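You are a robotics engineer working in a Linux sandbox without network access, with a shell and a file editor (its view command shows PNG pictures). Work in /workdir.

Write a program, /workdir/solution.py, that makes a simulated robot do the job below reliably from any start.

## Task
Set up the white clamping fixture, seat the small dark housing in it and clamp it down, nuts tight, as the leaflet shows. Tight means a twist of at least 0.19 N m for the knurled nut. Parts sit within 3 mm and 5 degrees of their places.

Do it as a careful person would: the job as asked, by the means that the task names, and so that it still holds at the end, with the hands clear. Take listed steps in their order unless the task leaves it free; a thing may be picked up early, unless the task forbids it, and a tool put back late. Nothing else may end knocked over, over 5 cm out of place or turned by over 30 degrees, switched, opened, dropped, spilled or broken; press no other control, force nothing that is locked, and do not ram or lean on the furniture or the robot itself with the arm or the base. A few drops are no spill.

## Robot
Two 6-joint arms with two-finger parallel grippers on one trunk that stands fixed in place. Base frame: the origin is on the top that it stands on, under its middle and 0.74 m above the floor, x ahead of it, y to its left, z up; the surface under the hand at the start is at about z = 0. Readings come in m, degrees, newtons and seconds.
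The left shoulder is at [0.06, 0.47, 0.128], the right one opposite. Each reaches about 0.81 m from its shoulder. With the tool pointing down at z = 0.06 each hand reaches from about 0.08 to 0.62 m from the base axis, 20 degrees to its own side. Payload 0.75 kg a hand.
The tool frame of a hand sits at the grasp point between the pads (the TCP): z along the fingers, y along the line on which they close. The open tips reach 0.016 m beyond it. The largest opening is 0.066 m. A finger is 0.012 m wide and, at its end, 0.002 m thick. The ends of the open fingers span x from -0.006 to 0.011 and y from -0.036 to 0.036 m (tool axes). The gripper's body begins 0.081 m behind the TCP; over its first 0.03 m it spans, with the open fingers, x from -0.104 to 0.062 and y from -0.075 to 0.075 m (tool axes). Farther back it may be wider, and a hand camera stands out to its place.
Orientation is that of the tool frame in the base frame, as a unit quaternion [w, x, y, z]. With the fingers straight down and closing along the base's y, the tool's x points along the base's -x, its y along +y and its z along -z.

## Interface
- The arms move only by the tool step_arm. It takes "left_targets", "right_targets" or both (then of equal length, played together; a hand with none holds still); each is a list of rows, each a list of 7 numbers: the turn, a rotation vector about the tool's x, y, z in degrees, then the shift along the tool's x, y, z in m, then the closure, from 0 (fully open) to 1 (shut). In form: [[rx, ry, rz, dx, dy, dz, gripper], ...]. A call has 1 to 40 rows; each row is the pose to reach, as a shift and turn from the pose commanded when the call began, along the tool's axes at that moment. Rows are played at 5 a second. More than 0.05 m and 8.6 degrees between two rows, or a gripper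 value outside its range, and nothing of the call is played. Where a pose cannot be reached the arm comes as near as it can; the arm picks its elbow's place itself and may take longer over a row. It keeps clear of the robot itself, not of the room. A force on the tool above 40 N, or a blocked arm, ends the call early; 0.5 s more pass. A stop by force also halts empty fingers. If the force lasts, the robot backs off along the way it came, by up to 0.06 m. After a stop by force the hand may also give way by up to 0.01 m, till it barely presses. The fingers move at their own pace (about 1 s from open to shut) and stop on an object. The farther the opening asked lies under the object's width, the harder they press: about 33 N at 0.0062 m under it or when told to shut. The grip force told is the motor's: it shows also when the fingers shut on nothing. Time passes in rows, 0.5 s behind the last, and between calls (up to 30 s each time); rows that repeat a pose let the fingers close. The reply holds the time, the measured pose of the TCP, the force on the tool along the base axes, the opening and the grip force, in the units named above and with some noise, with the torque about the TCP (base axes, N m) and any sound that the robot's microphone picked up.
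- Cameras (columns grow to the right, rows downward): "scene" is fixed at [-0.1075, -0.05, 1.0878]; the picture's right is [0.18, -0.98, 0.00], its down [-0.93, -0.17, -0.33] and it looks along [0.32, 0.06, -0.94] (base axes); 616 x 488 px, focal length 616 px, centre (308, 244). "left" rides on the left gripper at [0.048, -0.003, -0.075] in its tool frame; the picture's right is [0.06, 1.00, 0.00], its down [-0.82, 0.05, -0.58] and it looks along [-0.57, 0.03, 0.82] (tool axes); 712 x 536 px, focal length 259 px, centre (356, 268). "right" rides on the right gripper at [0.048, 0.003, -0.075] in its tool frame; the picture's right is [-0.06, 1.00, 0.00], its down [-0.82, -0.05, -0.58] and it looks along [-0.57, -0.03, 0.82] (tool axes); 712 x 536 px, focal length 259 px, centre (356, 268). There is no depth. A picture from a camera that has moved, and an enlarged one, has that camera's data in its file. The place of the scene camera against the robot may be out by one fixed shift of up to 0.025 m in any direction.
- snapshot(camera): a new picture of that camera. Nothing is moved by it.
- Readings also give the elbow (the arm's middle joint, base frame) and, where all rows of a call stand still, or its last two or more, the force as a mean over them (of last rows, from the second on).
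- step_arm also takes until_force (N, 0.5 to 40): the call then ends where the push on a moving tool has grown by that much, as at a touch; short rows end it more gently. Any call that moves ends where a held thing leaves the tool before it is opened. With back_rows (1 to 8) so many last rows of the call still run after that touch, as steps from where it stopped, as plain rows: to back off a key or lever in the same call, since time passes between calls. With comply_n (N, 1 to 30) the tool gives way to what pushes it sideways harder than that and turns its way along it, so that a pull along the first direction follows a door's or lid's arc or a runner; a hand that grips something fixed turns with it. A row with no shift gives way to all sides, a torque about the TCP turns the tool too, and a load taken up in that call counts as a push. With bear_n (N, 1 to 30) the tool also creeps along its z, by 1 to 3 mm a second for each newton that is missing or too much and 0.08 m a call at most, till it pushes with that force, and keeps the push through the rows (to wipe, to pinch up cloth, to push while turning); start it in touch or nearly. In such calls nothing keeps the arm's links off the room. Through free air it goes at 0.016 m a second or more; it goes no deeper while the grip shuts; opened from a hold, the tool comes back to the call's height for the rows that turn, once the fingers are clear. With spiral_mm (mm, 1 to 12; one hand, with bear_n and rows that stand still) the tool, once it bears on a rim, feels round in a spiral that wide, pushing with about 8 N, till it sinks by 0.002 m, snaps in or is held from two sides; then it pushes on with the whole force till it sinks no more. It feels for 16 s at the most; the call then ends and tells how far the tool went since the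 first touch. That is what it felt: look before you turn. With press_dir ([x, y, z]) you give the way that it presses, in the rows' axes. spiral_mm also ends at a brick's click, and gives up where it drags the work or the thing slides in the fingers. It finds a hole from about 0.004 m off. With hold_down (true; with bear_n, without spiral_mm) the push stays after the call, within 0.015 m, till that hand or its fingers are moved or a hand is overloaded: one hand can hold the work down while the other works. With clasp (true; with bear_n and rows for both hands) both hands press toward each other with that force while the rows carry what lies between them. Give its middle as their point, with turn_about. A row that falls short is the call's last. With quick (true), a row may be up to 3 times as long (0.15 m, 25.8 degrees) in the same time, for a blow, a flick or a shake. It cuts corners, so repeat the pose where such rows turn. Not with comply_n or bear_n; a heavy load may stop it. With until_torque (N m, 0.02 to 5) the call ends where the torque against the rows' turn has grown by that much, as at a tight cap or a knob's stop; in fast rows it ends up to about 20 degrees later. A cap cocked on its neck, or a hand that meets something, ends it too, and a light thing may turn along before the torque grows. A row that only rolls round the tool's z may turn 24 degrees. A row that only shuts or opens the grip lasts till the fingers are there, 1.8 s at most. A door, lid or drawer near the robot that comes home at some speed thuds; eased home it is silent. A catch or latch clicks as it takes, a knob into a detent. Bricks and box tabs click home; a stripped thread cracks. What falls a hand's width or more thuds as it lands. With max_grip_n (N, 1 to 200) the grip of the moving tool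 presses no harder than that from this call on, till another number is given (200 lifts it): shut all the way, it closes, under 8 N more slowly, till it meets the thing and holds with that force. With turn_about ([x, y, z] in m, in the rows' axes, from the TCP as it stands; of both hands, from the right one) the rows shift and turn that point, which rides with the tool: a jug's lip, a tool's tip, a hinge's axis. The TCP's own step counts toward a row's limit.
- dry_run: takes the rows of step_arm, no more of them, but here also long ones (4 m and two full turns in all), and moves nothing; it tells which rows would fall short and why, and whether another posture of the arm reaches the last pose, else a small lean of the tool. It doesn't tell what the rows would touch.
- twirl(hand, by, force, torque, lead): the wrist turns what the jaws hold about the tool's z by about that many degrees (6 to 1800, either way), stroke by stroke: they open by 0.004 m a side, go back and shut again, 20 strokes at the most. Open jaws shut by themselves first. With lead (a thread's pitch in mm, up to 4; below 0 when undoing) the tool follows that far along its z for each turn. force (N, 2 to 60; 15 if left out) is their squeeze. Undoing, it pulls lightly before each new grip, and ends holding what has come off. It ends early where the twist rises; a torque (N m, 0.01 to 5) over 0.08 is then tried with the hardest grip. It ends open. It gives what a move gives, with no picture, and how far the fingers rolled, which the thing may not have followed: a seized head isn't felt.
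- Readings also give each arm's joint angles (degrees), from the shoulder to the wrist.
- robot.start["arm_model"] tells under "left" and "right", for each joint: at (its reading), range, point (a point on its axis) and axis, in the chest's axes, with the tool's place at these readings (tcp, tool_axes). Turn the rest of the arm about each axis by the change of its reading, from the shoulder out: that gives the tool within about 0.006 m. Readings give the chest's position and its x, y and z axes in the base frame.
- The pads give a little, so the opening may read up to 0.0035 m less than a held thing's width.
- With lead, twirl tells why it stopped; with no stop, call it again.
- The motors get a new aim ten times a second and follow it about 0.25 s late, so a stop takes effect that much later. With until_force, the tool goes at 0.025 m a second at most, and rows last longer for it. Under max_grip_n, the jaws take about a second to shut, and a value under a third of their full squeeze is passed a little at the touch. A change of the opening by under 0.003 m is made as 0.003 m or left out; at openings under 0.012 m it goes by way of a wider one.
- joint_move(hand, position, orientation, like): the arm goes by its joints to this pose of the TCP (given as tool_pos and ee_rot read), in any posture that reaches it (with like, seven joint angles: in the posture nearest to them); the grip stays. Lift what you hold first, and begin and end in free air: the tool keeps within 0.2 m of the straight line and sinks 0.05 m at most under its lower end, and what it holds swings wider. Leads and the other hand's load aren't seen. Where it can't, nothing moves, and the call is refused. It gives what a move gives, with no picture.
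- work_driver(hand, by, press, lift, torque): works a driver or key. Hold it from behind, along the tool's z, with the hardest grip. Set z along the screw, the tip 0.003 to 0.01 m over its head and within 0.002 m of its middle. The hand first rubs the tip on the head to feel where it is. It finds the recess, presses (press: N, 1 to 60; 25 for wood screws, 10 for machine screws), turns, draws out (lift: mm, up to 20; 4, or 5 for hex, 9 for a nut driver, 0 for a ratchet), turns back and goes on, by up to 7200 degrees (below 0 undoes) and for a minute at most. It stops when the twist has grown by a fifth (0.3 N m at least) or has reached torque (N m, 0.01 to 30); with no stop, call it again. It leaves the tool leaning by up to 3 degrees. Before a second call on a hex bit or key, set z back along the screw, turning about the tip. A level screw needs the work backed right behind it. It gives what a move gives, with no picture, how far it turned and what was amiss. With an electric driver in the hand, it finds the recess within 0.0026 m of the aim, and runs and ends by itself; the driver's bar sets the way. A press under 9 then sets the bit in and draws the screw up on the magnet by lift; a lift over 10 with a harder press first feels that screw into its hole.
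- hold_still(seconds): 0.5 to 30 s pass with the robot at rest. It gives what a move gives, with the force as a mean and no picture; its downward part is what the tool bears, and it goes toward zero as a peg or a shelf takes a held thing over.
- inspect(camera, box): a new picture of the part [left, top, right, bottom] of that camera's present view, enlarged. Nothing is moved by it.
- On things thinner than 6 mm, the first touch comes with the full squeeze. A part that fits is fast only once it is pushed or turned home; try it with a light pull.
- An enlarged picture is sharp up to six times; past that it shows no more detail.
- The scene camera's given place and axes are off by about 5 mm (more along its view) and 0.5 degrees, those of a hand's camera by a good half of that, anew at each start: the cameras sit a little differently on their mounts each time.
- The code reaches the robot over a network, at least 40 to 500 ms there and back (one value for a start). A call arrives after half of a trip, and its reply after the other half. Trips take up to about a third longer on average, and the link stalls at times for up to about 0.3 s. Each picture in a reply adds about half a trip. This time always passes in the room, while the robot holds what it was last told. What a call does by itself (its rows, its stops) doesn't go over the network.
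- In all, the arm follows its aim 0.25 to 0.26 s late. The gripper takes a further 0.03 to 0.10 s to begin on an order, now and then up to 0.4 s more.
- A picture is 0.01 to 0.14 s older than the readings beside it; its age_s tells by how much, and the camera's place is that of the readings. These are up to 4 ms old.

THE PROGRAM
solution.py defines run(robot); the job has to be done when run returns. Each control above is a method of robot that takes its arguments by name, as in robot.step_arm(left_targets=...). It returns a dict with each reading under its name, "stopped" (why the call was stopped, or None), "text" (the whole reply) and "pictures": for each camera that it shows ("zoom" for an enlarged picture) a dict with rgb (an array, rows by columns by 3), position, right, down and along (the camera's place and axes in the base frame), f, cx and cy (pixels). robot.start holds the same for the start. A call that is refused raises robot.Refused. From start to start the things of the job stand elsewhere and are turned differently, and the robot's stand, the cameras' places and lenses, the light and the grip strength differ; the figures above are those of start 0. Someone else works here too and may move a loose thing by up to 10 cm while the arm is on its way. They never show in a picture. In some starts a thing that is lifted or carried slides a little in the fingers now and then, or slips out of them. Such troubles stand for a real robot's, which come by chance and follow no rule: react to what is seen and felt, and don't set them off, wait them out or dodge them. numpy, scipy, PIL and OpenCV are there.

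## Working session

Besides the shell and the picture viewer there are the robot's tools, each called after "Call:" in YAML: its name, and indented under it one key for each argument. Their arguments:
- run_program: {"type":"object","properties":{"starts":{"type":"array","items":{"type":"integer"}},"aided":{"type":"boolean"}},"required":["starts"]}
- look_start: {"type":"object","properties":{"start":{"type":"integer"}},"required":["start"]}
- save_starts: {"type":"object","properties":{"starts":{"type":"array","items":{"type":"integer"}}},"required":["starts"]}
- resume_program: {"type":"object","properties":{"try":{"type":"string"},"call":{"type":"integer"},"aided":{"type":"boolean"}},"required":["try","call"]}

Start 0 reads:
time: 0.0
left_tool_pos: [0.2754, 0.0886, 0.2881]
left_ee_rot: [-0.006, 0.003, 1.0, 0.011]
left_contact_force: [0.6, 0.6, 0.4]
left_moment: [-0.02, 0.02, 0.02]
left_finger_gap: 0.0659
left_grasp_force: 0.0
left_joint angles: [60.5, 20.2, 0.0, 50.5, 0.1, 110.6, 60.2]
left_elbow: [0.139, 0.3309, 0.3891]
right_tool_pos: [0.3088, -0.1708, 0.2889]
right_ee_rot: [-0.008, -0.002, 1.0, -0.008]
right_contact_force: [-0.4, 0.5, 0.0]
right_moment: [-0.01, 0.01, 0.01]
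right_finger_gap: 0.0659
right_grasp_force: 0.1
right_joint angles: [50.2, 8.3, 0.0, 67.7, 0.1, 105.2, 49.9]
right_elbow: [0.1251, -0.3911, 0.4161]
chest position: [0.0002, -0.0, 0.1282]
chest axes: [[1.0, -0.0004, 0.0], [0.0004, 1.0, 0.0], [0.0, 0.0, 1.0]]
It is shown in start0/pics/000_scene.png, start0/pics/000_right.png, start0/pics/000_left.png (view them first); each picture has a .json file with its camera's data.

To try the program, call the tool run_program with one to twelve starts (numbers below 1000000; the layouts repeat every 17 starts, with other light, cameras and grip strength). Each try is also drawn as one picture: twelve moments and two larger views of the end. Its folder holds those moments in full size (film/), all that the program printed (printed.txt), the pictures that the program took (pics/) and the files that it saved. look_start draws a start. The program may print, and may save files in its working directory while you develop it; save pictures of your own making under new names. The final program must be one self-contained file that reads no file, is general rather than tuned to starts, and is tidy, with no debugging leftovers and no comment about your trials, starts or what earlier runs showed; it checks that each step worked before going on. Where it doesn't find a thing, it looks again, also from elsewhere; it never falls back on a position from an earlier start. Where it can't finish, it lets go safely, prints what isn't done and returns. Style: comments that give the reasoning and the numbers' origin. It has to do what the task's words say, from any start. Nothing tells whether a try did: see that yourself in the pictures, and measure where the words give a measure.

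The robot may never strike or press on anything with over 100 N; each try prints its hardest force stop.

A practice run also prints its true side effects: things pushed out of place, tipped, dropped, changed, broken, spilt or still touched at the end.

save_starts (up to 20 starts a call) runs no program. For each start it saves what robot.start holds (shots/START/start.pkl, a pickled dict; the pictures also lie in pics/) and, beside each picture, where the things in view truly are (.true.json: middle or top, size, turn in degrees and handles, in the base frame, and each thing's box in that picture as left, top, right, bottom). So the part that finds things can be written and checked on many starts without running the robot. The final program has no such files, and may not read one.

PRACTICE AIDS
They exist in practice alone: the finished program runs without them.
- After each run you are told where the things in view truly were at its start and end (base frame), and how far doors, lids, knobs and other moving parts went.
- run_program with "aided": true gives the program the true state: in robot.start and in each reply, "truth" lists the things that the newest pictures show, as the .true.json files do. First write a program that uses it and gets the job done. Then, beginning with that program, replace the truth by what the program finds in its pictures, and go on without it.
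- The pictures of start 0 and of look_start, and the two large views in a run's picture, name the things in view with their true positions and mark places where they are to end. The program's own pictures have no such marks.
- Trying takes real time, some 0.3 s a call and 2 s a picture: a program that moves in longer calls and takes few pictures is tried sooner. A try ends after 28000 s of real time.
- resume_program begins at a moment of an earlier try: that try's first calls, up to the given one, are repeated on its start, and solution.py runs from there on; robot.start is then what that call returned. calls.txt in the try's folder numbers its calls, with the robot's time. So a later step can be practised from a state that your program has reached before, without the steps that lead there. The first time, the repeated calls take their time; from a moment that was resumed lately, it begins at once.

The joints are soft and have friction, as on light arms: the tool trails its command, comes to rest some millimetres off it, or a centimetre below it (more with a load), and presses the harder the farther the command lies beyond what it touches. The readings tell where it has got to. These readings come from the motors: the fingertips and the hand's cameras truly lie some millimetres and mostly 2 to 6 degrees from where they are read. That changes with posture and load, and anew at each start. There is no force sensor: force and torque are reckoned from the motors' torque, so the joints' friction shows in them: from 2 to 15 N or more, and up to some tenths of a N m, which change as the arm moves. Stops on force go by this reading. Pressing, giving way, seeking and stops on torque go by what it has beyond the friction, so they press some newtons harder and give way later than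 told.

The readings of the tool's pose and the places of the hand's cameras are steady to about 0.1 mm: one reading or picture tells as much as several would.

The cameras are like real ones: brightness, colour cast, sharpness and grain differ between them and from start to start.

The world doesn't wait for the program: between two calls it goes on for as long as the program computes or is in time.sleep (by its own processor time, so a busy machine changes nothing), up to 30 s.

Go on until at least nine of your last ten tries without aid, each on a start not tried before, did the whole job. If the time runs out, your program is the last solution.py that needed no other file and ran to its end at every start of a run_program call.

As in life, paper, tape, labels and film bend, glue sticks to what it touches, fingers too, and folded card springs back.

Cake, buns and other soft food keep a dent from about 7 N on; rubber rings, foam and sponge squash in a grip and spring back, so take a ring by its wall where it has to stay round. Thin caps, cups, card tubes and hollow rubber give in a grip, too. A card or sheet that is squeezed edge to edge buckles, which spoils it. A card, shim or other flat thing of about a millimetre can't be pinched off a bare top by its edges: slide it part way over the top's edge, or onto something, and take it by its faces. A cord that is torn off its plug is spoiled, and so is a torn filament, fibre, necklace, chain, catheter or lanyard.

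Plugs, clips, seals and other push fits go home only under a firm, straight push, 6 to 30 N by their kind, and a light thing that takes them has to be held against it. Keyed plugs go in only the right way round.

```bash
cd /workdir; ls -laR . | head -50; cat start0/pics/*.json; nproc; free -g; python3 -V
```

```text
.:
total 16
drwxr-xr-x  4 agent agent 4096 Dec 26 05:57 .
drwxr-xr-x 22 root  root  4096 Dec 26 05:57 ..
drwxr-xr-x  2 agent agent 4096 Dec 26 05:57 pics
drwxr-xr-x  3 agent agent 4096 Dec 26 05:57 start0

./pics:
total 8
drwxr-xr-x 2 agent agent 4096 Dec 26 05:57 .
drwxr-xr-x 4 agent agent 4096 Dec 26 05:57 ..

./start0:
total 12
drwxr-xr-x 3 agent agent 4096 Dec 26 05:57 .
drwxr-xr-x 4 agent agent 4096 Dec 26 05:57 ..
drwxr-xr-x 2 agent agent 4096 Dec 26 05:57 pics

./start0/pics:
total 1456
drwxr-xr-x 2 agent agent   4096 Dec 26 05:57 .
drwxr-xr-x 3 agent agent   4096 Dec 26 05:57 ..
-rw-r--r-- 1 agent agent    197 Jan  1  1970 000_left.json
-rw-r--r-- 1 agent agent 552676 Jan  1  1970 000_left.png
-rw-r--r-- 1 agent agent    201 Jan  1  1970 000_right.json
-rw-r--r-- 1 agent agent 476293 Jan  1  1970 000_right.png
-rw-r--r-- 1 agent agent    196 Jan  1  1970 000_scene.json
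-rw-r--r-- 1 agent agent 438185 Jan  1  1970 000_scene.png
{"position": [0.2289, 0.0846, 0.3642], "right": [-0.0521, 0.9984, 0.0197], "down": [0.8231, 0.0318, 0.567], "along": [0.5655, 0.0458, -0.8235], "f": 259.1, "cx": 356.0, "cy": 268.0, "age_s": 0.028}{"position": [0.2617, -0.1682, 0.3647], "right": [0.0579, 0.9982, -0.0168], "down": [0.8246, -0.0384, 0.5644], "along": [0.5628, -0.0466, -0.8253], "f": 259.1, "cx": 356.0, "cy": 268.0, "age_s": 0.045}{"position": [-0.1075, -0.05, 1.0878], "right": [0.1841, -0.9829, 0.0], "down": [-0.9289, -0.1739, -0.327], "along": [0.3214, 0.0602, -0.945], "f": 616.3, "cx": 308.0, "cy": 244.0, "age_s": 0.022}2
               total        used        free      shared  buff/cache   available
Mem:               3           0           3           0           0           3
Swap:              0           0           0
Python 3.13.15
```

View /workdir/start0/pics/000_scene.png

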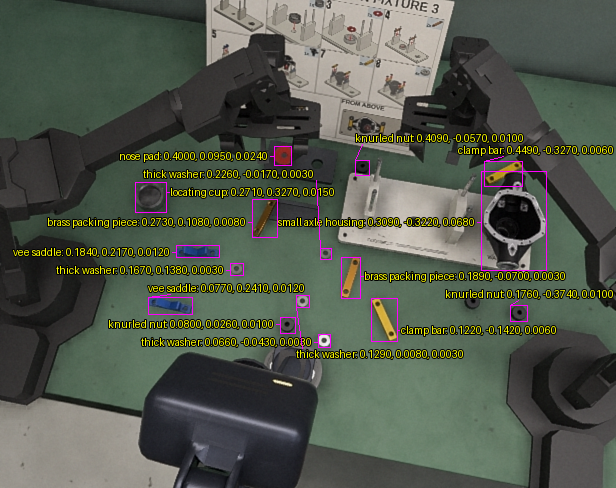

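View /workdir/start0/pics/000_right.png

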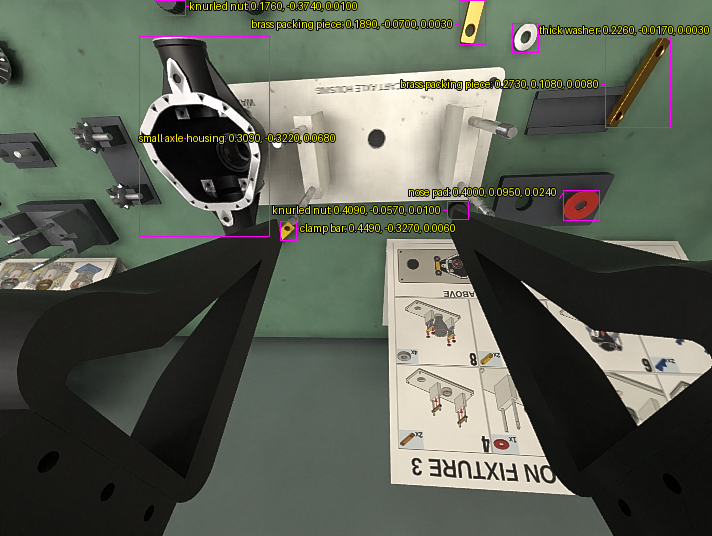

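View /workdir/start0/pics/000_left.png

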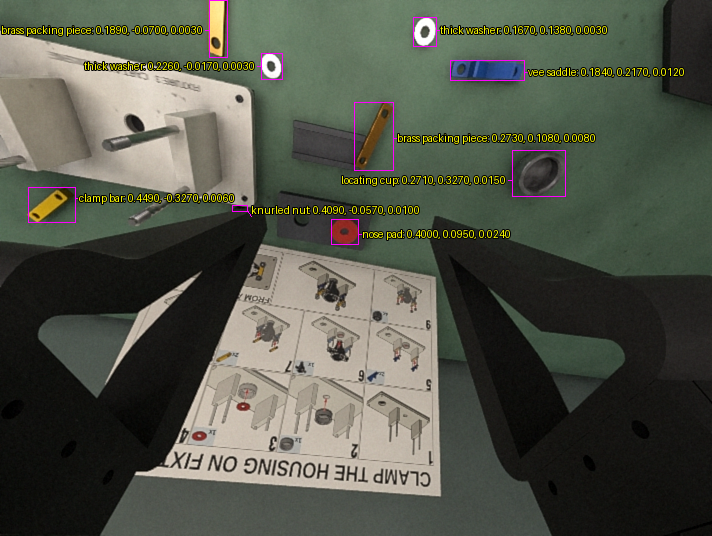

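Call:
save_starts:
  starts: [0,1,2,3,4,5,6,7,8,9,10,11,12,13,14,15,16]

```text
shots/0: start.pkl, pics/000_scene.true.json, pics/000_right.true.json, pics/000_left.true.json
shots/1: start.pkl, pics/000_scene.true.json, pics/000_right.true.json, pics/000_left.true.json
shots/2: start.pkl, pics/000_scene.true.json, pics/000_right.true.json, pics/000_left.true.json
shots/3: start.pkl, pics/000_scene.true.json, pics/000_right.true.json, pics/000_left.true.json
shots/4: start.pkl, pics/000_scene.true.json, pics/000_right.true.json, pics/000_left.true.json
shots/5: start.pkl, pics/000_scene.true.json, pics/000_right.true.json, pics/000_left.true.json
shots/6: start.pkl, pics/000_scene.true.json, pics/000_right.true.json, pics/000_left.true.json
shots/7: start.pkl, pics/000_scene.true.json, pics/000_right.true.json, pics/000_left.true.json
shots/8: start.pkl, pics/000_scene.true.json, pics/000_right.true.json, pics/000_left.true.json
shots/9: start.pkl, pics/000_scene.true.json, pics/000_right.true.json, pics/000_left.true.json
shots/10: start.pkl, pics/000_scene.true.json, pics/000_right.true.json, pics/000_left.true.json
shots/11: start.pkl, pics/000_scene.true.json, pics/000_right.true.json, pics/000_left.true.json
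shots/12: start.pkl, pics/000_scene.true.json, pics/000_right.true.json, pics/000_left.true.json
shots/13: start.pkl, pics/000_scene.true.json, pics/000_right.true.json, pics/000_left.true.json
shots/14: start.pkl, pics/000_scene.true.json, pics/000_right.true.json, pics/000_left.true.json
shots/15: start.pkl, pics/000_scene.true.json, pics/000_right.true.json, pics/000_left.true.json
shots/16: start.pkl, pics/000_scene.true.json, pics/000_right.true.json, pics/000_left.true.json
```

Call:
look_start:
  start: 1

```text
time: 0.0
left_tool_pos: [0.2765, 0.0848, 0.2885]
left_ee_rot: [-0.005, 0.004, 1.0, 0.01]
left_contact_force: [0.2, -0.5, 0.1]
left_moment: [-0.01, -0.01, 0.0]
left_finger_gap: 0.066
left_grasp_force: 0.0
left_joint angles: [60.7, 21.2, 0.0, 49.0, 0.0, 111.1, 60.2]
left_elbow: [0.1409, 0.3268, 0.386]
right_tool_pos: [0.2935, -0.1964, 0.2903]
right_ee_rot: [-0.006, -0.003, 1.0, -0.006]
right_contact_force: [0.5, 0.5, 0.3]
right_moment: [0.02, 0.01, 0.0]
right_finger_gap: 0.066
right_grasp_force: 0.0
right_joint angles: [49.5, 2.1, 0.0, 75.6, 0.1, 103.4, 49.1]
right_elbow: [0.1051, -0.417, 0.426]
chest position: [0.0001, 0.0, 0.1281]
chest axes: [[1.0, -0.0004, 0.0], [0.0004, 1.0, 0.0], [0.0, 0.0, 1.0]]
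pictures: runs/002_start1/pics/000_scene.png, runs/002_start1/pics/000_right.png, runs/002_start1/pics/000_left.png
```

```bash
cd /workdir; ls -R shots/0 runs; python3 -c "
import json
for c in ['scene','right','left']:
    d=json.load(open(f'shots/0/pics/000_{c}.true.json'))
    print(c, type(d))
    if isinstance(d,dict):
        for k,v in d.items(): print(k, v)
    else:
        for v in d: print(v)
"; python3 -c "
import pickle
d=pickle.load(open('shots/0/start.pkl','rb'))
for k,v in d.items():
    if k=='pictures':
        for c,p in v.items(): print(c,{a:(b if a!='rgb' else b.shape) for a,b in p.items()})
    else: print(k,repr(v))
"; pip list 2>/dev/null
```

```text
runs:
002_start1

runs/002_start1:
pics

runs/002_start1/pics:
000_left.json
000_left.png
000_right.json
000_right.png
000_scene.json
000_scene.png

shots/0:
pics
start.pkl

shots/0/pics:
000_left.json
000_left.png
000_left.true.json
000_right.json
000_right.png
000_right.true.json
000_scene.json
000_scene.png
000_scene.true.json
scene <class 'dict'>
time_s 0.0
things [{'name': 'locating cup', 'centre': [0.271, 0.327, 0.015], 'size': [0.054, 0.054, 0.029], 'yaw': 95.0, 'tilt': 0, 'foot_top_z': [0.0, 0.029], 'box': [135, 182, 166, 212]}, {'name': 'nose pad', 'centre': [0.4, 0.095, 0.024], 'size': [0.039, 0.039, 0.003], 'yaw': -90.0, 'tilt': 0, 'foot_top_z': [0.022, 0.025], 'box': [274, 146, 291, 165]}, {'name': 'small axle housing', 'centre': [0.309, -0.322, 0.068], 'size': [0.168, 0.102, 0.12], 'yaw': 0.0, 'tilt': 0, 'foot_top_z': [0.008, 0.128], 'box': [481, 171, 546, 270]}, {'name': 'brass packing piece', 'centre': [0.189, -0.07, 0.003], 'size': [0.014, 0.078, 0.006], 'yaw': -98.0, 'tilt': 0, 'foot_top_z': [0.0, 0.006], 'box': [341, 257, 360, 298]}, {'name': 'vee saddle', 'centre': [0.077, 0.241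, 0.012], 'size': [0.014, 0.078, 0.024], 'yaw': 179.0, 'tilt': 0, 'foot_top_z': [0.0, 0.024], 'box': [148, 297, 192, 314]}, {'name': 'clamp bar', 'centre': [0.449, -0.327, 0.006], 'size': [0.014, 0.078, 0.012], 'yaw': 39.0, 'tilt': 0, 'foot_top_z': [0.0, 0.012], 'box': [484, 161, 522, 186]}, {'name': 'brass packing piece', 'centre': [0.273, 0.108, 0.008], 'size': [0.014, 0.078, 0.006], 'yaw': -107.0, 'tilt': 19, 'foot_top_z': [0.0, 0.017], 'box': [252, 199, 277, 237]}, {'name': 'vee saddle', 'centre': [0.184, 0.217, 0.012], 'size': [0.014, 0.078, 0.024], 'yaw': 9.0, 'tilt': 0, 'foot_top_z': [0.0, 0.024], 'box': [176, 245, 219, 257]}, {'name': 'clamp bar', 'centre': [0.122, -0.142, 0.006], 'size': [0.014, 0.078, 0.012], 'yaw': -57.0, 'tilt': 0, 'foot_top_z': [0.0, 0.012], 'box': [371, 298, 397, 341]}, {'name': 'thick washer', 'centre': [0.066, -0.043, 0.003], 'size': [0.022, 0.022, 0.005], 'yaw': -148.0, 'tilt': 0, 'foot_top_z': [0.0, 0.005], 'box': [318, 334, 330, 347]}, {'name': 'thick washer', 'centre': [0.167, 0.138, 0.003], 'size': [0.022, 0.022, 0.005], 'yaw': -97.0, 'tilt': 0, 'foot_top_z': [0.0, 0.005], 'box': [230, 263, 243, 275]}, {'name': 'thick washer', 'centre': [0.226, -0.017, 0.003], 'size': [0.022, 0.022, 0.005], 'yaw': -70.0, 'tilt': 0, 'foot_top_z': [0.0, 0.005], 'box': [320, 248, 331, 259]}, {'name': 'thick washer', 'centre': [0.129, 0.008, 0.003], 'size': [0.022, 0.022, 0.005], 'yaw': -179.0, 'tilt': 0, 'foot_top_z': [0.0, 0.005], 'box': [296, 295, 309, 307]}, {'name': 'knurled nut', 'centre': [0.409, -0.057, 0.01], 'size': [0.026, 0.026, 0.019], 'yaw': 175.0, 'tilt': 0, 'foot_top_z': [0.0, 0.019], 'box': [355, 160, 369, 175]}, {'name': 'knurled nut', 'centre': [0.08, 0.026, 0.01], 'size': [0.026, 0.026, 0.019], 'yaw': -115.0, 'tilt': 0, 'foot_top_z':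 [0.0, 0.019], 'box': [280, 317, 295, 333]}, {'name': 'knurled nut', 'centre': [0.176, -0.374, 0.01], 'size': [0.026, 0.026, 0.019], 'yaw': -140.0, 'tilt': 0, 'foot_top_z': [0.0, 0.019], 'box': [510, 305, 527, 321]}]
right <class 'dict'>
time_s 0.0
things [{'name': 'locating cup', 'centre': [0.271, 0.327, 0.015], 'size': [0.054, 0.054, 0.029], 'yaw': 95.0, 'tilt': 0, 'foot_top_z': [0.0, 0.029]}, {'name': 'nose pad', 'centre': [0.4, 0.095, 0.024], 'size': [0.039, 0.039, 0.003], 'yaw': -90.0, 'tilt': 0, 'foot_top_z': [0.022, 0.025], 'box': [563, 190, 599, 220]}, {'name': 'small axle housing', 'centre': [0.309, -0.322, 0.068], 'size': [0.168, 0.102, 0.12], 'yaw': 0.0, 'tilt': 0, 'foot_top_z': [0.008, 0.128], 'box': [139, 36, 269, 236]}, {'name': 'brass packing piece', 'centre': [0.189, -0.07, 0.003], 'size': [0.014, 0.078, 0.006], 'yaw': -98.0, 'tilt': 0, 'foot_top_z': [0.0, 0.006], 'box': [459, 0, 485, 44]}, {'name': 'vee saddle', 'centre': [0.077, 0.241, 0.012], 'size': [0.014, 0.078, 0.024], 'yaw': 179.0, 'tilt': 0, 'foot_top_z': [0.0, 0.024]}, {'name': 'clamp bar', 'centre': [0.449, -0.327, 0.006], 'size': [0.014, 0.078, 0.012], 'yaw': 39.0, 'tilt': 0, 'foot_top_z': [0.0, 0.012], 'box': [280, 221, 296, 240]}, {'name': 'brass packing piece', 'centre': [0.273, 0.108, 0.008], 'size': [0.014, 0.078, 0.006], 'yaw': -107.0, 'tilt': 19, 'foot_top_z': [0.0, 0.017], 'box': [605, 37, 670, 127]}, {'name': 'vee saddle', 'centre': [0.184, 0.217, 0.012], 'size': [0.014, 0.078, 0.024], 'yaw': 9.0, 'tilt': 0, 'foot_top_z': [0.0, 0.024]}, {'name': 'clamp bar', 'centre': [0.122, -0.142, 0.006], 'size': [0.014, 0.078, 0.012], 'yaw': -57.0, 'tilt': 0, 'foot_top_z': [0.0, 0.012]}, {'name': 'thick washer', 'centre': [0.066, -0.043, 0.003], 'size': [0.022, 0.022, 0.005], 'yaw': -148.0, 'tilt':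 0, 'foot_top_z': [0.0, 0.005]}, {'name': 'thick washer', 'centre': [0.167, 0.138, 0.003], 'size': [0.022, 0.022, 0.005], 'yaw': -97.0, 'tilt': 0, 'foot_top_z': [0.0, 0.005]}, {'name': 'thick washer', 'centre': [0.226, -0.017, 0.003], 'size': [0.022, 0.022, 0.005], 'yaw': -70.0, 'tilt': 0, 'foot_top_z': [0.0, 0.005], 'box': [512, 23, 538, 52]}, {'name': 'thick washer', 'centre': [0.129, 0.008, 0.003], 'size': [0.022, 0.022, 0.005], 'yaw': -179.0, 'tilt': 0, 'foot_top_z': [0.0, 0.005]}, {'name': 'knurled nut', 'centre': [0.409, -0.057, 0.01], 'size': [0.026, 0.026, 0.019], 'yaw': 175.0, 'tilt': 0, 'foot_top_z': [0.0, 0.019], 'box': [447, 201, 468, 219]}, {'name': 'knurled nut', 'centre': [0.08, 0.026, 0.01], 'size': [0.026, 0.026, 0.019], 'yaw': -115.0, 'tilt': 0, 'foot_top_z': [0.0, 0.019]}, {'name': 'knurled nut', 'centre': [0.176, -0.374, 0.01], 'size': [0.026, 0.026, 0.019], 'yaw': -140.0, 'tilt': 0, 'foot_top_z': [0.0, 0.019], 'box': [155, 0, 185, 15]}]
left <class 'dict'>
time_s 0.0
things [{'name': 'locating cup', 'centre': [0.271, 0.327, 0.015], 'size': [0.054, 0.054, 0.029], 'yaw': 95.0, 'tilt': 0, 'foot_top_z': [0.0, 0.029], 'box': [512, 150, 565, 196]}, {'name': 'nose pad', 'centre': [0.4, 0.095, 0.024], 'size': [0.039, 0.039, 0.003], 'yaw': -90.0, 'tilt': 0, 'foot_top_z': [0.022, 0.025], 'box': [331, 219, 358, 244]}, {'name': 'small axle housing', 'centre': [0.309, -0.322, 0.068], 'size': [0.168, 0.102, 0.12], 'yaw': 0.0, 'tilt': 0, 'foot_top_z': [0.008, 0.128]}, {'name': 'brass packing piece', 'centre': [0.189, -0.07, 0.003], 'size': [0.014, 0.078, 0.006], 'yaw': -98.0, 'tilt': 0, 'foot_top_z': [0.0, 0.006], 'box': [209, 0, 227, 57]}, {'name': 'vee saddle', 'centre': [0.077, 0.241, 0.012], 'size': [0.014, 0.078, 0.024], 'yaw': 179.0, 'tilt': 0, 'foot_top_z':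 [0.0, 0.024]}, {'name': 'clamp bar', 'centre': [0.449, -0.327, 0.006], 'size': [0.014, 0.078, 0.012], 'yaw': 39.0, 'tilt': 0, 'foot_top_z': [0.0, 0.012], 'box': [28, 187, 75, 222]}, {'name': 'brass packing piece', 'centre': [0.273, 0.108, 0.008], 'size': [0.014, 0.078, 0.006], 'yaw': -107.0, 'tilt': 19, 'foot_top_z': [0.0, 0.017], 'box': [354, 102, 393, 170]}, {'name': 'vee saddle', 'centre': [0.184, 0.217, 0.012], 'size': [0.014, 0.078, 0.024], 'yaw': 9.0, 'tilt': 0, 'foot_top_z': [0.0, 0.024], 'box': [450, 60, 524, 80]}, {'name': 'clamp bar', 'centre': [0.122, -0.142, 0.006], 'size': [0.014, 0.078, 0.012], 'yaw': -57.0, 'tilt': 0, 'foot_top_z': [0.0, 0.012]}, {'name': 'thick washer', 'centre': [0.066, -0.043, 0.003], 'size': [0.022, 0.022, 0.005], 'yaw': -148.0, 'tilt': 0, 'foot_top_z': [0.0, 0.005]}, {'name': 'thick washer', 'centre': [0.167, 0.138, 0.003], 'size': [0.022, 0.022, 0.005], 'yaw': -97.0, 'tilt': 0, 'foot_top_z': [0.0, 0.005], 'box': [413, 17, 436, 46]}, {'name': 'thick washer', 'centre': [0.226, -0.017, 0.003], 'size': [0.022, 0.022, 0.005], 'yaw': -70.0, 'tilt': 0, 'foot_top_z': [0.0, 0.005], 'box': [261, 53, 282, 79]}, {'name': 'thick washer', 'centre': [0.129, 0.008, 0.003], 'size': [0.022, 0.022, 0.005], 'yaw': -179.0, 'tilt': 0, 'foot_top_z': [0.0, 0.005]}, {'name': 'knurled nut', 'centre': [0.409, -0.057, 0.01], 'size': [0.026, 0.026, 0.019], 'yaw': 175.0, 'tilt': 0, 'foot_top_z': [0.0, 0.019], 'box': [232, 205, 247, 211]}, {'name': 'knurled nut', 'centre': [0.08, 0.026, 0.01], 'size': [0.026, 0.026, 0.019], 'yaw': -115.0, 'tilt': 0, 'foot_top_z': [0.0, 0.019]}, {'name': 'knurled nut', 'centre': [0.176, -0.374, 0.01], 'size': [0.026, 0.026, 0.019], 'yaw': -140.0, 'tilt': 0, 'foot_top_z': [0.0, 0.019]}]
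stopped None
text 'time: 0.0\nleft_tool_pos: [0.2754, 0.0886, 0.2881]\nleft_ee_rot: [-0.006, 0.003, 1.0, 0.011]\nleft_contact_force: [0.6, 0.6, 0.4]\nleft_moment: [-0.02, 0.02, 0.02]\nleft_finger_gap: 0.0659\nleft_grasp_force: 0.0\nleft_joint angles: [60.5, 20.2, 0.0, 50.5, 0.1, 110.6, 60.2]\nleft_elbow: [0.139, 0.3309, 0.3891]\nright_tool_pos: [0.3088, -0.1708, 0.2889]\nright_ee_rot: [-0.008, -0.002, 1.0, -0.008]\nright_contact_force: [-0.4, 0.5, 0.0]\nright_moment: [-0.01, 0.01, 0.01]\nright_finger_gap: 0.0659\nright_grasp_force: 0.1\nright_joint angles: [50.2, 8.3, 0.0, 67.7, 0.1, 105.2, 49.9]\nright_elbow: [0.1251, -0.3911, 0.4161]\nchest position: [0.0002, -0.0, 0.1282]\nchest axes: [[1.0, -0.0004, 0.0], [0.0004, 1.0, 0.0], [0.0, 0.0, 1.0]]'
time 0.0
left_tool_pos [0.2754, 0.0886, 0.2881]
left_ee_rot [-0.006, 0.003, 1.0, 0.011]
left_contact_force [0.6, 0.6, 0.4]
left_moment [-0.02, 0.02, 0.02]
left_finger_gap 0.0659
left_grasp_force 0.0
left_joint angles [60.5, 20.2, 0.0, 50.5, 0.1, 110.6, 60.2]
left_elbow [0.139, 0.3309, 0.3891]
right_tool_pos [0.3088, -0.1708, 0.2889]
right_ee_rot [-0.008, -0.002, 1.0, -0.008]
right_contact_force [-0.4, 0.5, 0.0]
right_moment [-0.01, 0.01, 0.01]
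right_finger_gap 0.0659
right_grasp_force 0.1
right_joint angles [50.2, 8.3, 0.0, 67.7, 0.1, 105.2, 49.9]
right_elbow [0.1251, -0.3911, 0.4161]
chest position [0.0002, -0.0, 0.1282]
chest axes [[1.0, -0.0004, 0.0], [0.0004, 1.0, 0.0], [0.0, 0.0, 1.0]]
scene {'position': array([-0.1075, -0.05  ,  1.0878]), 'right': array([ 0.1841, -0.9829,  0.    ]), 'down': array([-0.9289, -0.1739, -0.327 ]), 'along': array([ 0.3214,  0.0602, -0.945 ]), 'f': 616.3, 'cx': 308.0, 'cy': 244.0, 'age_s': 0.022, 'rgb': (488, 616, 3)}
right {'position': array([ 0.2617, -0.1682,  0.3647]), 'right': array([ 0.0579,  0.9982, -0.0168]), 'down': array([ 0.8246, -0.0384,  0.5644]), 'along': array([ 0.5628, -0.0466, -0.8253]), 'f': 259.1, 'cx': 356.0, 'cy': 268.0, 'age_s': 0.045, 'rgb': (536, 712, 3)}
left {'position': array([0.2289, 0.0846, 0.3642]), 'right': array([-0.0521,  0.9984,  0.0197]), 'down': array([0.8231, 0.0318, 0.567 ]), 'along': array([ 0.5655,  0.0458, -0.8235]), 'f': 259.1, 'cx': 356.0, 'cy': 268.0, 'age_s': 0.028, 'rgb': (536, 712, 3)}
arm_model {'left': {'at': [60.55, 20.22, 0.0, 50.54, 0.06, 110.6, 60.2], 'range': [[-175.0, 175.0], [-104.0, 70.0], [0.0, 0.0], [2.0, 178.0], [-175.0, 175.0], [-105.0, 126.0], [-175.0, 175.0]], 'point': [[0.06, 0.47, -0.048], [0.06, 0.47, 0.0], [0.06, 0.47, 0.0], [0.1385, 0.3311, 0.261], [0.2313, 0.1666, 0.3269], [0.2777, 0.0844, 0.3598], [0.2764, 0.0865, 0.2551]], 'axis': [[0.0, 0.0, -1.0], [0.8708, 0.4917, 0.0], [0.0, 0.0, 0.0], [0.8708, 0.4917, 0.0], [-0.4642, 0.8221, -0.3296], [0.8709, 0.4914, -0.0009], [0.0124, -0.0202, 0.9997]], 'slides': [False, False, False, False, False, False, False], 'tcp': [0.2753, 0.0885, 0.1602], 'tool_axes': [[-0.9999, 0.0054, 0.0118], [0.0056, 0.9998, 0.0201], [-0.0116, 0.0202, -0.9997]]}, 'right': {'at': [50.18, 8.33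, 0.0, 67.69, 0.15, 105.22, 49.95], 'range': [[-175.0, 175.0], [-104.0, 70.0], [0.0, 0.0], [2.0, 178.0], [-175.0, 175.0], [-105.0, 126.0], [-175.0, 175.0]], 'point': [[0.06, -0.47, -0.048], [0.06, -0.47, 0.0], [0.06, -0.47, 0.0], [0.1256, -0.3914, 0.2883], [0.2498, -0.2423, 0.3366], [0.312, -0.1678, 0.3607], [0.3103, -0.1694, 0.256]], 'axis': [[0.0, 0.0, 1.0], [-0.768, 0.6404, 0.0], [0.0, 0.0, 0.0], [-0.768, 0.6404, 0.0], [0.6214, 0.7453, 0.2416], [-0.7684, 0.6399, 0.0025], [-0.0158, -0.015, -0.9998]], 'slides': [False, False, False, False, False, False, False], 'tcp': [0.3089, -0.1708, 0.161], 'tool_axes': [[-0.9999, -0.0037, 0.015], [-0.004, 0.9999, -0.0149], [-0.015, -0.015, -0.9998]]}}
```

View /workdir/runs/002_start1/pics/000_scene.png

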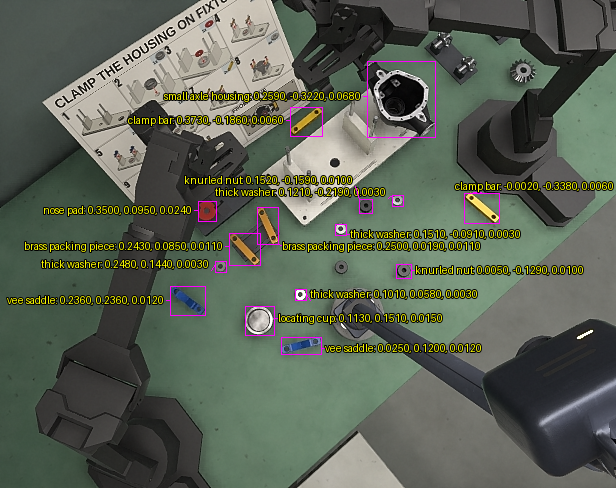

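```bash
cd /workdir; mkdir -p tmp; cat > tmp/mont.py <<'E'
import pickle, numpy as np, cv2, json
ims=[]
for s in range(17):
    d=pickle.load(open(f'shots/{s}/start.pkl','rb'))
    im=d['scene']['rgb'] if 'scene' in d else d['pictures']['scene']['rgb']
    im=im.copy(); cv2.putText(im,str(s),(5,25),0,0.9,(255,255,0),2)
    ims.append(im)
    p=d['pictures']['scene'] if 'pictures' in d else d['scene']
    print(s,im.shape,p['position'],p['along'],p['f'],[ (d['pictures'][c]['f'],d['pictures'][c]['rgb'].shape) for c in ('left','right')])
ims.append(ims[0]*0)
for k in range(3):
    a=ims[6*k:6*k+6]
    m=np.vstack([np.hstack(a[:3]),np.hstack(a[3:])])
    cv2.imwrite(f'tmp/m{k}.png',m[:,:,::-1])
for s in range(17):
    t=json.load(open(f'shots/{s}/pics/000_scene.true.json'))['things']
    print('--',s,len(t))
    print('; '.join(f"{x['name'].split()[-1]} {x['centre']} y{x['yaw']:.0f} t{x['tilt']}" for x in t))
E
python3 tmp/mont.py; python3 -c "
import cv2,scipy,numpy,PIL;print(cv2.__version__,scipy.__version__,numpy.__version__,PIL.__version__)"; python3 -c "import mujoco"; python3 -c "import matplotlib"; python3 -c "import torch"; which gcc g++ cc
```

```text
0 (488, 616, 3) [-0.1075 -0.05    1.0878] [ 0.3214  0.0602 -0.945 ] 616.3 [(259.1, (536, 712, 3)), (259.1, (536, 712, 3))]
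1 (488, 616, 3) [0.0118 0.1207 1.0315] [ 0.1452 -0.1233 -0.9817] 517.5 [(259.1, (536, 712, 3)), (259.1, (536, 712, 3))]
2 (488, 616, 3) [-0.0076 -0.1073  1.0911] [ 0.2422  0.015  -0.9701] 586.0 [(259.1, (536, 712, 3)), (259.1, (536, 712, 3))]
3 (488, 616, 3) [0.051  0.1059 1.1146] [ 0.1982 -0.0086 -0.9801] 537.1 [(259.1, (536, 712, 3)), (259.1, (536, 712, 3))]
4 (488, 616, 3) [ 0.1024 -0.0872  1.0464] [ 0.1831  0.0261 -0.9827] 623.6 [(259.1, (536, 712, 3)), (259.1, (536, 712, 3))]
5 (488, 616, 3) [-0.2195  0.1174  1.3926] [ 0.3039 -0.1082 -0.9465] 670.4 [(259.1, (536, 712, 3)), (259.1, (536, 712, 3))]
6 (488, 616, 3) [-0.1175 -0.2536  1.0678] [ 0.3467  0.1782 -0.9209] 528.2 [(259.1, (536, 712, 3)), (259.1, (536, 712, 3))]
7 (488, 616, 3) [-0.1455 -0.4334  0.9339] [ 0.4067  0.4121 -0.8153] 570.6 [(259.1, (536, 712, 3)), (259.1, (536, 712, 3))]
8 (488, 616, 3) [-0.0418 -0.262   1.3598] [ 0.2352  0.2089 -0.9492] 670.4 [(259.1, (536, 712, 3)), (259.1, (536, 712, 3))]
9 (488, 616, 3) [0.0457 0.1519 1.1105] [ 0.1959 -0.0517 -0.9793] 553.1 [(259.1, (536, 712, 3)), (259.1, (536, 712, 3))]
10 (488, 616, 3) [-0.131  -0.0221  1.522 ] [ 0.2121  0.0114 -0.9772] 670.4 [(259.1, (536, 712, 3)), (259.1, (536, 712, 3))]
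11 (488, 616, 3) [0.0215 0.1938 1.0922] [ 0.2118 -0.1599 -0.9642] 565.2 [(259.1, (536, 712, 3)), (259.1, (536, 712, 3))]
12 (488, 616, 3) [-0.0601  0.2016  1.0803] [ 0.3203 -0.1136 -0.9405] 603.0 [(259.1, (536, 712, 3)), (259.1, (536, 712, 3))]
13 (488, 616, 3) [-0.1125  0.1113  1.0865] [ 0.3225 -0.0278 -0.9462] 616.2 [(259.1, (536, 712, 3)), (259.1, (536, 712, 3))]
14 (488, 616, 3) [ 0.0334 -0.1043  1.1921] [ 0.2226  0.1482 -0.9636] 670.4 [(259.1, (536, 712, 3)), (259.1, (536, 712, 3))]
15 (488, 616, 3) [ 0.0137 -0.1554  1.0647] [ 0.2024  0.2108 -0.9563] 578.2 [(259.1, (536, 712, 3)), (259.1, (536, 712, 3))]
16 (488, 616, 3) [-0.0386  0.0015  1.0956] [ 0.2316 -0.0139 -0.9727] 584.9 [(259.1, (536, 712, 3)), (259.1, (536, 712, 3))]
-- 0 16
cup [0.271, 0.327, 0.015] y95 t0; pad [0.4, 0.095, 0.024] y-90 t0; housing [0.309, -0.322, 0.068] y0 t0; piece [0.189, -0.07, 0.003] y-98 t0; saddle [0.077, 0.241, 0.012] y179 t0; bar [0.449, -0.327, 0.006] y39 t0; piece [0.273, 0.108, 0.008] y-107 t19; saddle [0.184, 0.217, 0.012] y9 t0; bar [0.122, -0.142, 0.006] y-57 t0; washer [0.066, -0.043, 0.003] y-148 t0; washer [0.167, 0.138, 0.003] y-97 t0; washer [0.226, -0.017, 0.003] y-70 t0; washer [0.129, 0.008, 0.003] y-179 t0; nut [0.409, -0.057, 0.01] y175 t0; nut [0.08, 0.026, 0.01] y-115 t0; nut [0.176, -0.374, 0.01] y-140 t0
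-- 1 16
cup [0.113, 0.151, 0.015] y89 t0; pad [0.35, 0.095, 0.024] y-90 t0; housing [0.259, -0.322, 0.068] y0 t0; piece [0.25, 0.019, 0.011] y-105 t0; saddle [0.236, 0.236, 0.012] y103 t0; bar [0.373, -0.186, 0.006] y1 t0; piece [0.243, 0.085, 0.011] y-87 t0; saddle [0.025, 0.12, 0.012] y154 t0; bar [-0.002, -0.338, 0.006] y-83 t0; washer [0.101, 0.058, 0.003] y10 t0; washer [0.248, 0.144, 0.003] y126 t0; washer [0.121, -0.219, 0.003] y-73 t0; washer [0.151, -0.091, 0.003] y-44 t0; nut [0.005, -0.129, 0.01] y161 t0; nut [0.359, 0.197, 0.01] y-126 t0; nut [0.152, -0.159, 0.01] y44 t0
-- 2 16
cup [0.206, -0.048, 0.015] y-134 t0; pad [0.45, 0.095, 0.024] y-90 t0; housing [0.359, -0.322, 0.068] y0 t0; piece [0.374, 0.005, 0.007] y-80 t41; saddle [0.1, 0.056, 0.012] y-26 t0; bar [0.171, -0.312, 0.006] y-151 t0; piece [0.372, 0.083, 0.01] y-91 t10; saddle [0.346, 0.195, 0.012] y172 t0; bar [0.246, -0.437, 0.006] y-25 t0; washer [0.486, 0.168, 0.003] y76 t0; washer [0.086, -0.017, 0.003] y-130 t0; washer [0.231, -0.288, 0.003] y-65 t0; washer [0.154, 0.13, 0.003] y19 t0; nut [0.229, 0.201, 0.01] y-18 t0; nut [0.257, -0.119, 0.01] y177 t0; nut [0.272, 0.124, 0.01] y-98 t0
-- 3 16
cup [0.174, 0.196, 0.015] y34 t0; pad [0.45, 0.195, 0.024] y-90 t0; housing [0.374, -0.298, 0.06] y-34 t0; piece [0.342, 0.136, 0.011] y-75 t0; saddle [0.23, -0.028, 0.012] y-122 t0; bar [0.173, 0.095, 0.006] y141 t0; piece [0.325, 0.226, 0.003] y-68 t0; saddle [0.112, 0.291, 0.012] y19 t0; bar [0.245, -0.11, 0.006] y-98 t0; washer [0.376, 0.282, 0.003] y111 t0; washer [0.499, 0.297, 0.003] y-152 t0; washer [0.387, 0.077, 0.003] y4 t0; washer [0.429, 0.307, 0.003] y-132 t0; nut [0.229, -0.204, 0.01] y18 t0; nut [0.179, -0.18, 0.01] y179 t0; nut [0.212, -0.316, 0.01] y67 t0
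-- 4 16
cup [0.243, -0.055, 0.015] y127 t0; pad [0.45, 0.145, 0.024] y-90 t0; housing [0.359, -0.272, 0.068] y0 t0; piece [0.352, 0.095, 0.011] y-89 t0; saddle [0.476, -0.153, 0.012] y160 t0; bar [0.203, -0.198, 0.006] y162 t0; piece [0.302, 0.142, 0.008] y-99 t8; saddle [0.402, 0.23, 0.012] y31 t0; bar [0.261, -0.158, 0.006] y18 t0; washer [0.273, 0.031, 0.003] y60 t0; washer [0.402, 0.049, 0.003] y29 t0; washer [0.173, 0.193, 0.003] y-146 t0; washer [0.167, 0.011, 0.003] y-165 t0; nut [0.48, -0.004, 0.01] y-71 t0; nut [0.09, 0.079, 0.01] y124 t0; nut [0.296, 0.197, 0.01] y-37 t0
-- 5 16
cup [0.224, 0.228, 0.015] y-108 t0; pad [0.45, 0.145, 0.024] y-90 t0; housing [0.359, -0.272, 0.068] y0 t0; piece [0.352, 0.077, 0.011] y-80 t0; saddle [0.43, 0.245, 0.012] y-89 t0; bar [0.121, -0.285, 0.006] y-106 t0; piece [0.345, 0.159, 0.007] y-85 t90; saddle [0.153, 0.127, 0.012] y-139 t0; bar [0.248, -0.107, 0.006] y-169 t0; washer [0.24, 0.054, 0.003] y94 t0; washer [0.313, 0.293, 0.003] y9 t0; washer [0.234, -0.021, 0.003] y64 t0; washer [0.187, 0.34, 0.003] y0 t0; nut [0.117, -0.175, 0.01] y75 t0; nut [0.476, -0.181, 0.01] y152 t0; nut [0.496, -0.088, 0.01] y42 t0
-- 6 16
cup [0.264, 0.277, 0.015] y113 t0; pad [0.4, 0.145, 0.024] y-90 t0; housing [0.309, -0.272, 0.068] y0 t0; piece [0.286, 0.052, 0.003] y-89 t0; saddle [0.167, 0.117, 0.012] y11 t0; bar [0.084, -0.327, 0.006] y124 t0; piece [0.303, 0.099, 0.011] y-97 t0; saddle [0.366, 0.249, 0.012] y97 t0; bar [0.112, -0.157, 0.006] y-77 t0; washer [0.091, 0.226, 0.003] y-164 t0; washer [0.212, -0.04, 0.003] y-83 t0; washer [0.202, 0.046, 0.003] y-125 t0; washer [0.029, 0.118, 0.003] y77 t0; nut [0.174, -0.278, 0.01] y45 t0; nut [0.237, 0.168, 0.01] y-100 t0; nut [0.146, -0.034, 0.01] y163 t0
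-- 7 16
cup [0.482, 0.022, 0.015] y-147 t0; pad [0.45, 0.195, 0.024] y-90 t0; housing [0.359, -0.222, 0.068] y0 t0; piece [0.372, 0.144, 0.01] y-85 t10; saddle [0.195, 0.128, 0.012] y-164 t0; bar [0.197, -0.354, 0.006] y88 t0; piece [0.277, 0.207, 0.003] y-69 t0; saddle [0.229, 0.329, 0.012] y-142 t0; bar [0.179, -0.249, 0.006] y-81 t0; washer [0.416, 0.271, 0.003] y-176 t0; washer [0.285, 0.095, 0.003] y-128 t0; washer [0.239, -0.055, 0.003] y-90 t0; washer [0.135, 0.215, 0.003] y-30 t0; nut [0.48, -0.072, 0.01] y-136 t0; nut [0.498, -0.218, 0.01] y105 t0; nut [0.177, -0.16, 0.01] y43 t0
-- 8 16
cup [0.478, -0.053, 0.015] y-18 t0; pad [0.45, 0.095, 0.024] y-90 t0; housing [0.359, -0.322, 0.068] y0 t0; piece [0.227, 0.014, 0.003] y-83 t0; saddle [0.389, 0.166, 0.012] y81 t0; bar [0.22, -0.309, 0.006] y-168 t0; piece [0.35, 0.002, 0.007] y-95 t41; saddle [0.289, 0.35, 0.012] y179 t0; bar [0.136, -0.168, 0.006] y141 t0; washer [0.259, -0.143, 0.003] y-168 t0; washer [0.275, 0.083, 0.003] y-81 t0; washer [0.503, -0.146, 0.003] y-97 t0; washer [0.29, 0.235, 0.003] y41 t0; nut [0.267, 0.17, 0.01] y127 t0; nut [0.481, -0.233, 0.01] y-43 t0; nut [0.208, -0.122, 0.01] y149 t0
-- 9 16
cup [0.17, 0.121, 0.015] y-166 t0; pad [0.45, 0.095, 0.024] y-90 t0; housing [0.359, -0.322, 0.068] y0 t0; piece [0.316, 0.035, 0.01] y-84 t10; saddle [0.458, -0.2, 0.012] y-12 t0; bar [0.233, -0.218, 0.006] y-22 t0; piece [0.296, 0.082, 0.008] y-88 t7; saddle [0.304, -0.017, 0.012] y-71 t0; bar [0.194, -0.113, 0.006] y-103 t0; washer [0.265, -0.083, 0.003] y110 t0; washer [0.054, 0.168, 0.003] y121 t0; washer [0.252, 0.174, 0.003] y-110 t0; washer [0.314, 0.134, 0.003] y58 t0; nut [0.116, -0.103, 0.01] y-35 t0; nut [0.099, -0.344, 0.01] y139 t0; nut [0.283, -0.411, 0.01] y-121 t0
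-- 10 16
cup [0.063, -0.165, 0.015] y-72 t0; pad [0.45, -0.005, 0.024] y-90 t0; housing [0.359, -0.422, 0.068] y0 t0; piece [0.248, -0.055, 0.003] y-72 t0; saddle [0.209, -0.159, 0.012] y-2 t0; bar [0.226, -0.527, 0.006] y-135 t0; piece [0.298, 0.012, 0.003] y-82 t0; saddle [0.468, -0.16, 0.012] y12 t0; bar [0.474, -0.309, 0.006] y49 t0; washer [0.379, 0.067, 0.003] y87 t0; washer [0.218, 0.046, 0.003] y-20 t0; washer [0.334, 0.098, 0.003] y127 t0; washer [0.164, -0.282, 0.003] y20 t0; nut [0.139, 0.055, 0.01] y52 t0; nut [0.162, -0.107, 0.01] y11 t0; nut [0.243, -0.242, 0.01] y-51 t0
-- 11 16
cup [0.33, 0.33, 0.015] y72 t0; pad [0.45, 0.195, 0.024] y-90 t0; housing [0.409, -0.304, 0.06] y8 t0; piece [0.278, 0.119, 0.003] y-99 t0; saddle [0.14, 0.037, 0.012] y68 t0; bar [0.271, -0.344, 0.006] y-157 t0; piece [0.312, 0.2, 0.007] y-61 t44; saddle [0.021, 0.116, 0.012] y120 t0; bar [0.177, -0.14, 0.006] y-95 t0; washer [0.069, 0.048, 0.003] y52 t0; washer [0.067, 0.266, 0.003] y-17 t0; washer [0.144, 0.087, 0.003] y-72 t0; washer [0.196, -0.085, 0.003] y146 t0; nut [0.236, -0.229, 0.01] y149 t0; nut [0.163, -0.295, 0.01] y171 t0; nut [0.248, 0.053, 0.01] y178 t0
-- 12 16
cup [0.455, 0.301, 0.015] y-94 t0; pad [0.45, 0.195, 0.024] y-90 t0; housing [0.359, -0.222, 0.068] y0 t0; piece [0.297, 0.111, 0.003] y-109 t0; saddle [0.172, 0.032, 0.012] y23 t0; bar [0.157, -0.161, 0.006] y30 t0; piece [0.277, 0.18, 0.003] y-63 t0; saddle [0.292, 0.291, 0.012] y119 t0; bar [0.116, -0.258, 0.006] y135 t0; washer [0.212, 0.205, 0.003] y91 t0; washer [0.113, 0.009, 0.003] y128 t0; washer [0.15, 0.31, 0.003] y157 t0; washer [0.414, 0.37, 0.003] y51 t0; nut [0.04, 0.203, 0.01] y-78 t0; nut [0.238, -0.153, 0.01] y-140 t0; nut [0.267, -0.033, 0.01] y12 t0
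-- 13 16
cup [0.153, 0.169, 0.015] y-116 t0; pad [0.45, 0.295, 0.024] y-90 t0; housing [0.367, -0.203, 0.06] y11 t0; piece [0.353, 0.22, 0.011] y-76 t0; saddle [0.207, 0.432, 0.012] y-80 t0; bar [0.193, -0.164, 0.006] y122 t0; piece [0.294, 0.32, 0.003] y-108 t0; saddle [0.332, 0.405, 0.012] y58 t0; bar [0.221, 0.027, 0.006] y-147 t0; washer [0.238, 0.161, 0.003] y-63 t0; washer [0.067, 0.215, 0.003] y-99 t0; washer [0.07, 0.318, 0.003] y-143 t0; washer [0.235, 0.113, 0.003] y142 t0; nut [0.395, 0.322, 0.01] y-87 t0; nut [0.142, 0.077, 0.01] y-81 t0; nut [0.479, 0.098, 0.01] y-132 t0
-- 14 16
cup [0.332, 0.272, 0.015] y139 t0; pad [0.45, 0.195, 0.024] y-90 t0; housing [0.359, -0.222, 0.068] y0 t0; piece [0.34, 0.142, 0.011] y-98 t0; saddle [0.238, 0.116, 0.012] y163 t0; bar [0.214, -0.319, 0.006] y-147 t0; piece [0.351, 0.192, 0.011] y-78 t0; saddle [0.556, 0.329, 0.012] y-99 t0; bar [0.218, -0.226, 0.006] y151 t0; washer [0.037, 0.129, 0.003] y129 t0; washer [0.218, -0.135, 0.003] y179 t0; washer [0.206, 0.314, 0.003] y87 t0; washer [0.18, -0.01, 0.003] y142 t0; nut [0.162, 0.133, 0.01] y-34 t0; nut [0.156, -0.096, 0.01] y-12 t0; nut [0.489, -0.101, 0.01] y-170 t0
-- 15 16
cup [0.262, -0.037, 0.015] y-73 t0; pad [0.45, 0.195, 0.024] y-90 t0; housing [0.359, -0.222, 0.068] y0 t0; piece [0.354, 0.134, 0.011] y-87 t0; saddle [0.214, 0.076, 0.012] y-74 t0; bar [0.321, -0.325, 0.006] y101 t0; piece [0.293, 0.221, 0.003] y-65 t0; saddle [0.422, 0.275, 0.012] y120 t0; bar [0.122, -0.251, 0.006] y134 t0; washer [0.108, 0.09, 0.003] y178 t0; washer [0.219, 0.303, 0.003] y18 t0; washer [0.166, -0.038, 0.003] y9 t0; washer [0.227, 0.127, 0.003] y-94 t0; nut [0.493, -0.207, 0.01] y-161 t0; nut [0.311, 0.295, 0.01] y-5 t0; nut [0.218, -0.113, 0.01] y-25 t0
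-- 16 16
cup [0.392, 0.3, 0.015] y159 t0; pad [0.45, 0.195, 0.024] y-90 t0; housing [0.405, -0.322, 0.06] y-154 t0; piece [0.229, 0.006, 0.003] y-103 t0; saddle [0.186, 0.11, 0.012] y-54 t0; bar [0.177, -0.127, 0.006] y95 t0; piece [0.321, 0.22, 0.003] y-93 t0; saddle [0.129, 0.019, 0.012] y165 t0; bar [0.135, -0.298, 0.006] y4 t0; washer [0.258, 0.164, 0.003] y155 t0; washer [0.161, 0.31, 0.003] y0 t0; washer [0.217, 0.301, 0.003] y-86 t0; washer [0.154, 0.257, 0.003] y78 t0; nut [0.473, 0.034, 0.01] y98 t0; nut [0.094, 0.302, 0.01] y153 t0; nut [0.211, -0.222, 0.01] y-121 t0
4.12.0 1.16.1 2.3.5 12.3.0Traceback (most recent call last):
  File "<string>", line 1, in <module>
    import matplotlib
ModuleNotFoundError: No module named 'matplotlib'
Traceback (most recent call last):
  File "<string>", line 1, in <module>
    import torch
ModuleNotFoundError: No module named 'torch'
which: no gcc in (/usr/local/sbin:/usr/local/bin:/usr/sbin:/usr/bin:/sbin:/bin)
which: no g++ in (/usr/local/sbin:/usr/local/bin:/usr/sbin:/usr/bin:/sbin:/bin)
which: no cc in (/usr/local/sbin:/usr/local/bin:/usr/sbin:/usr/bin:/sbin:/bin)
```

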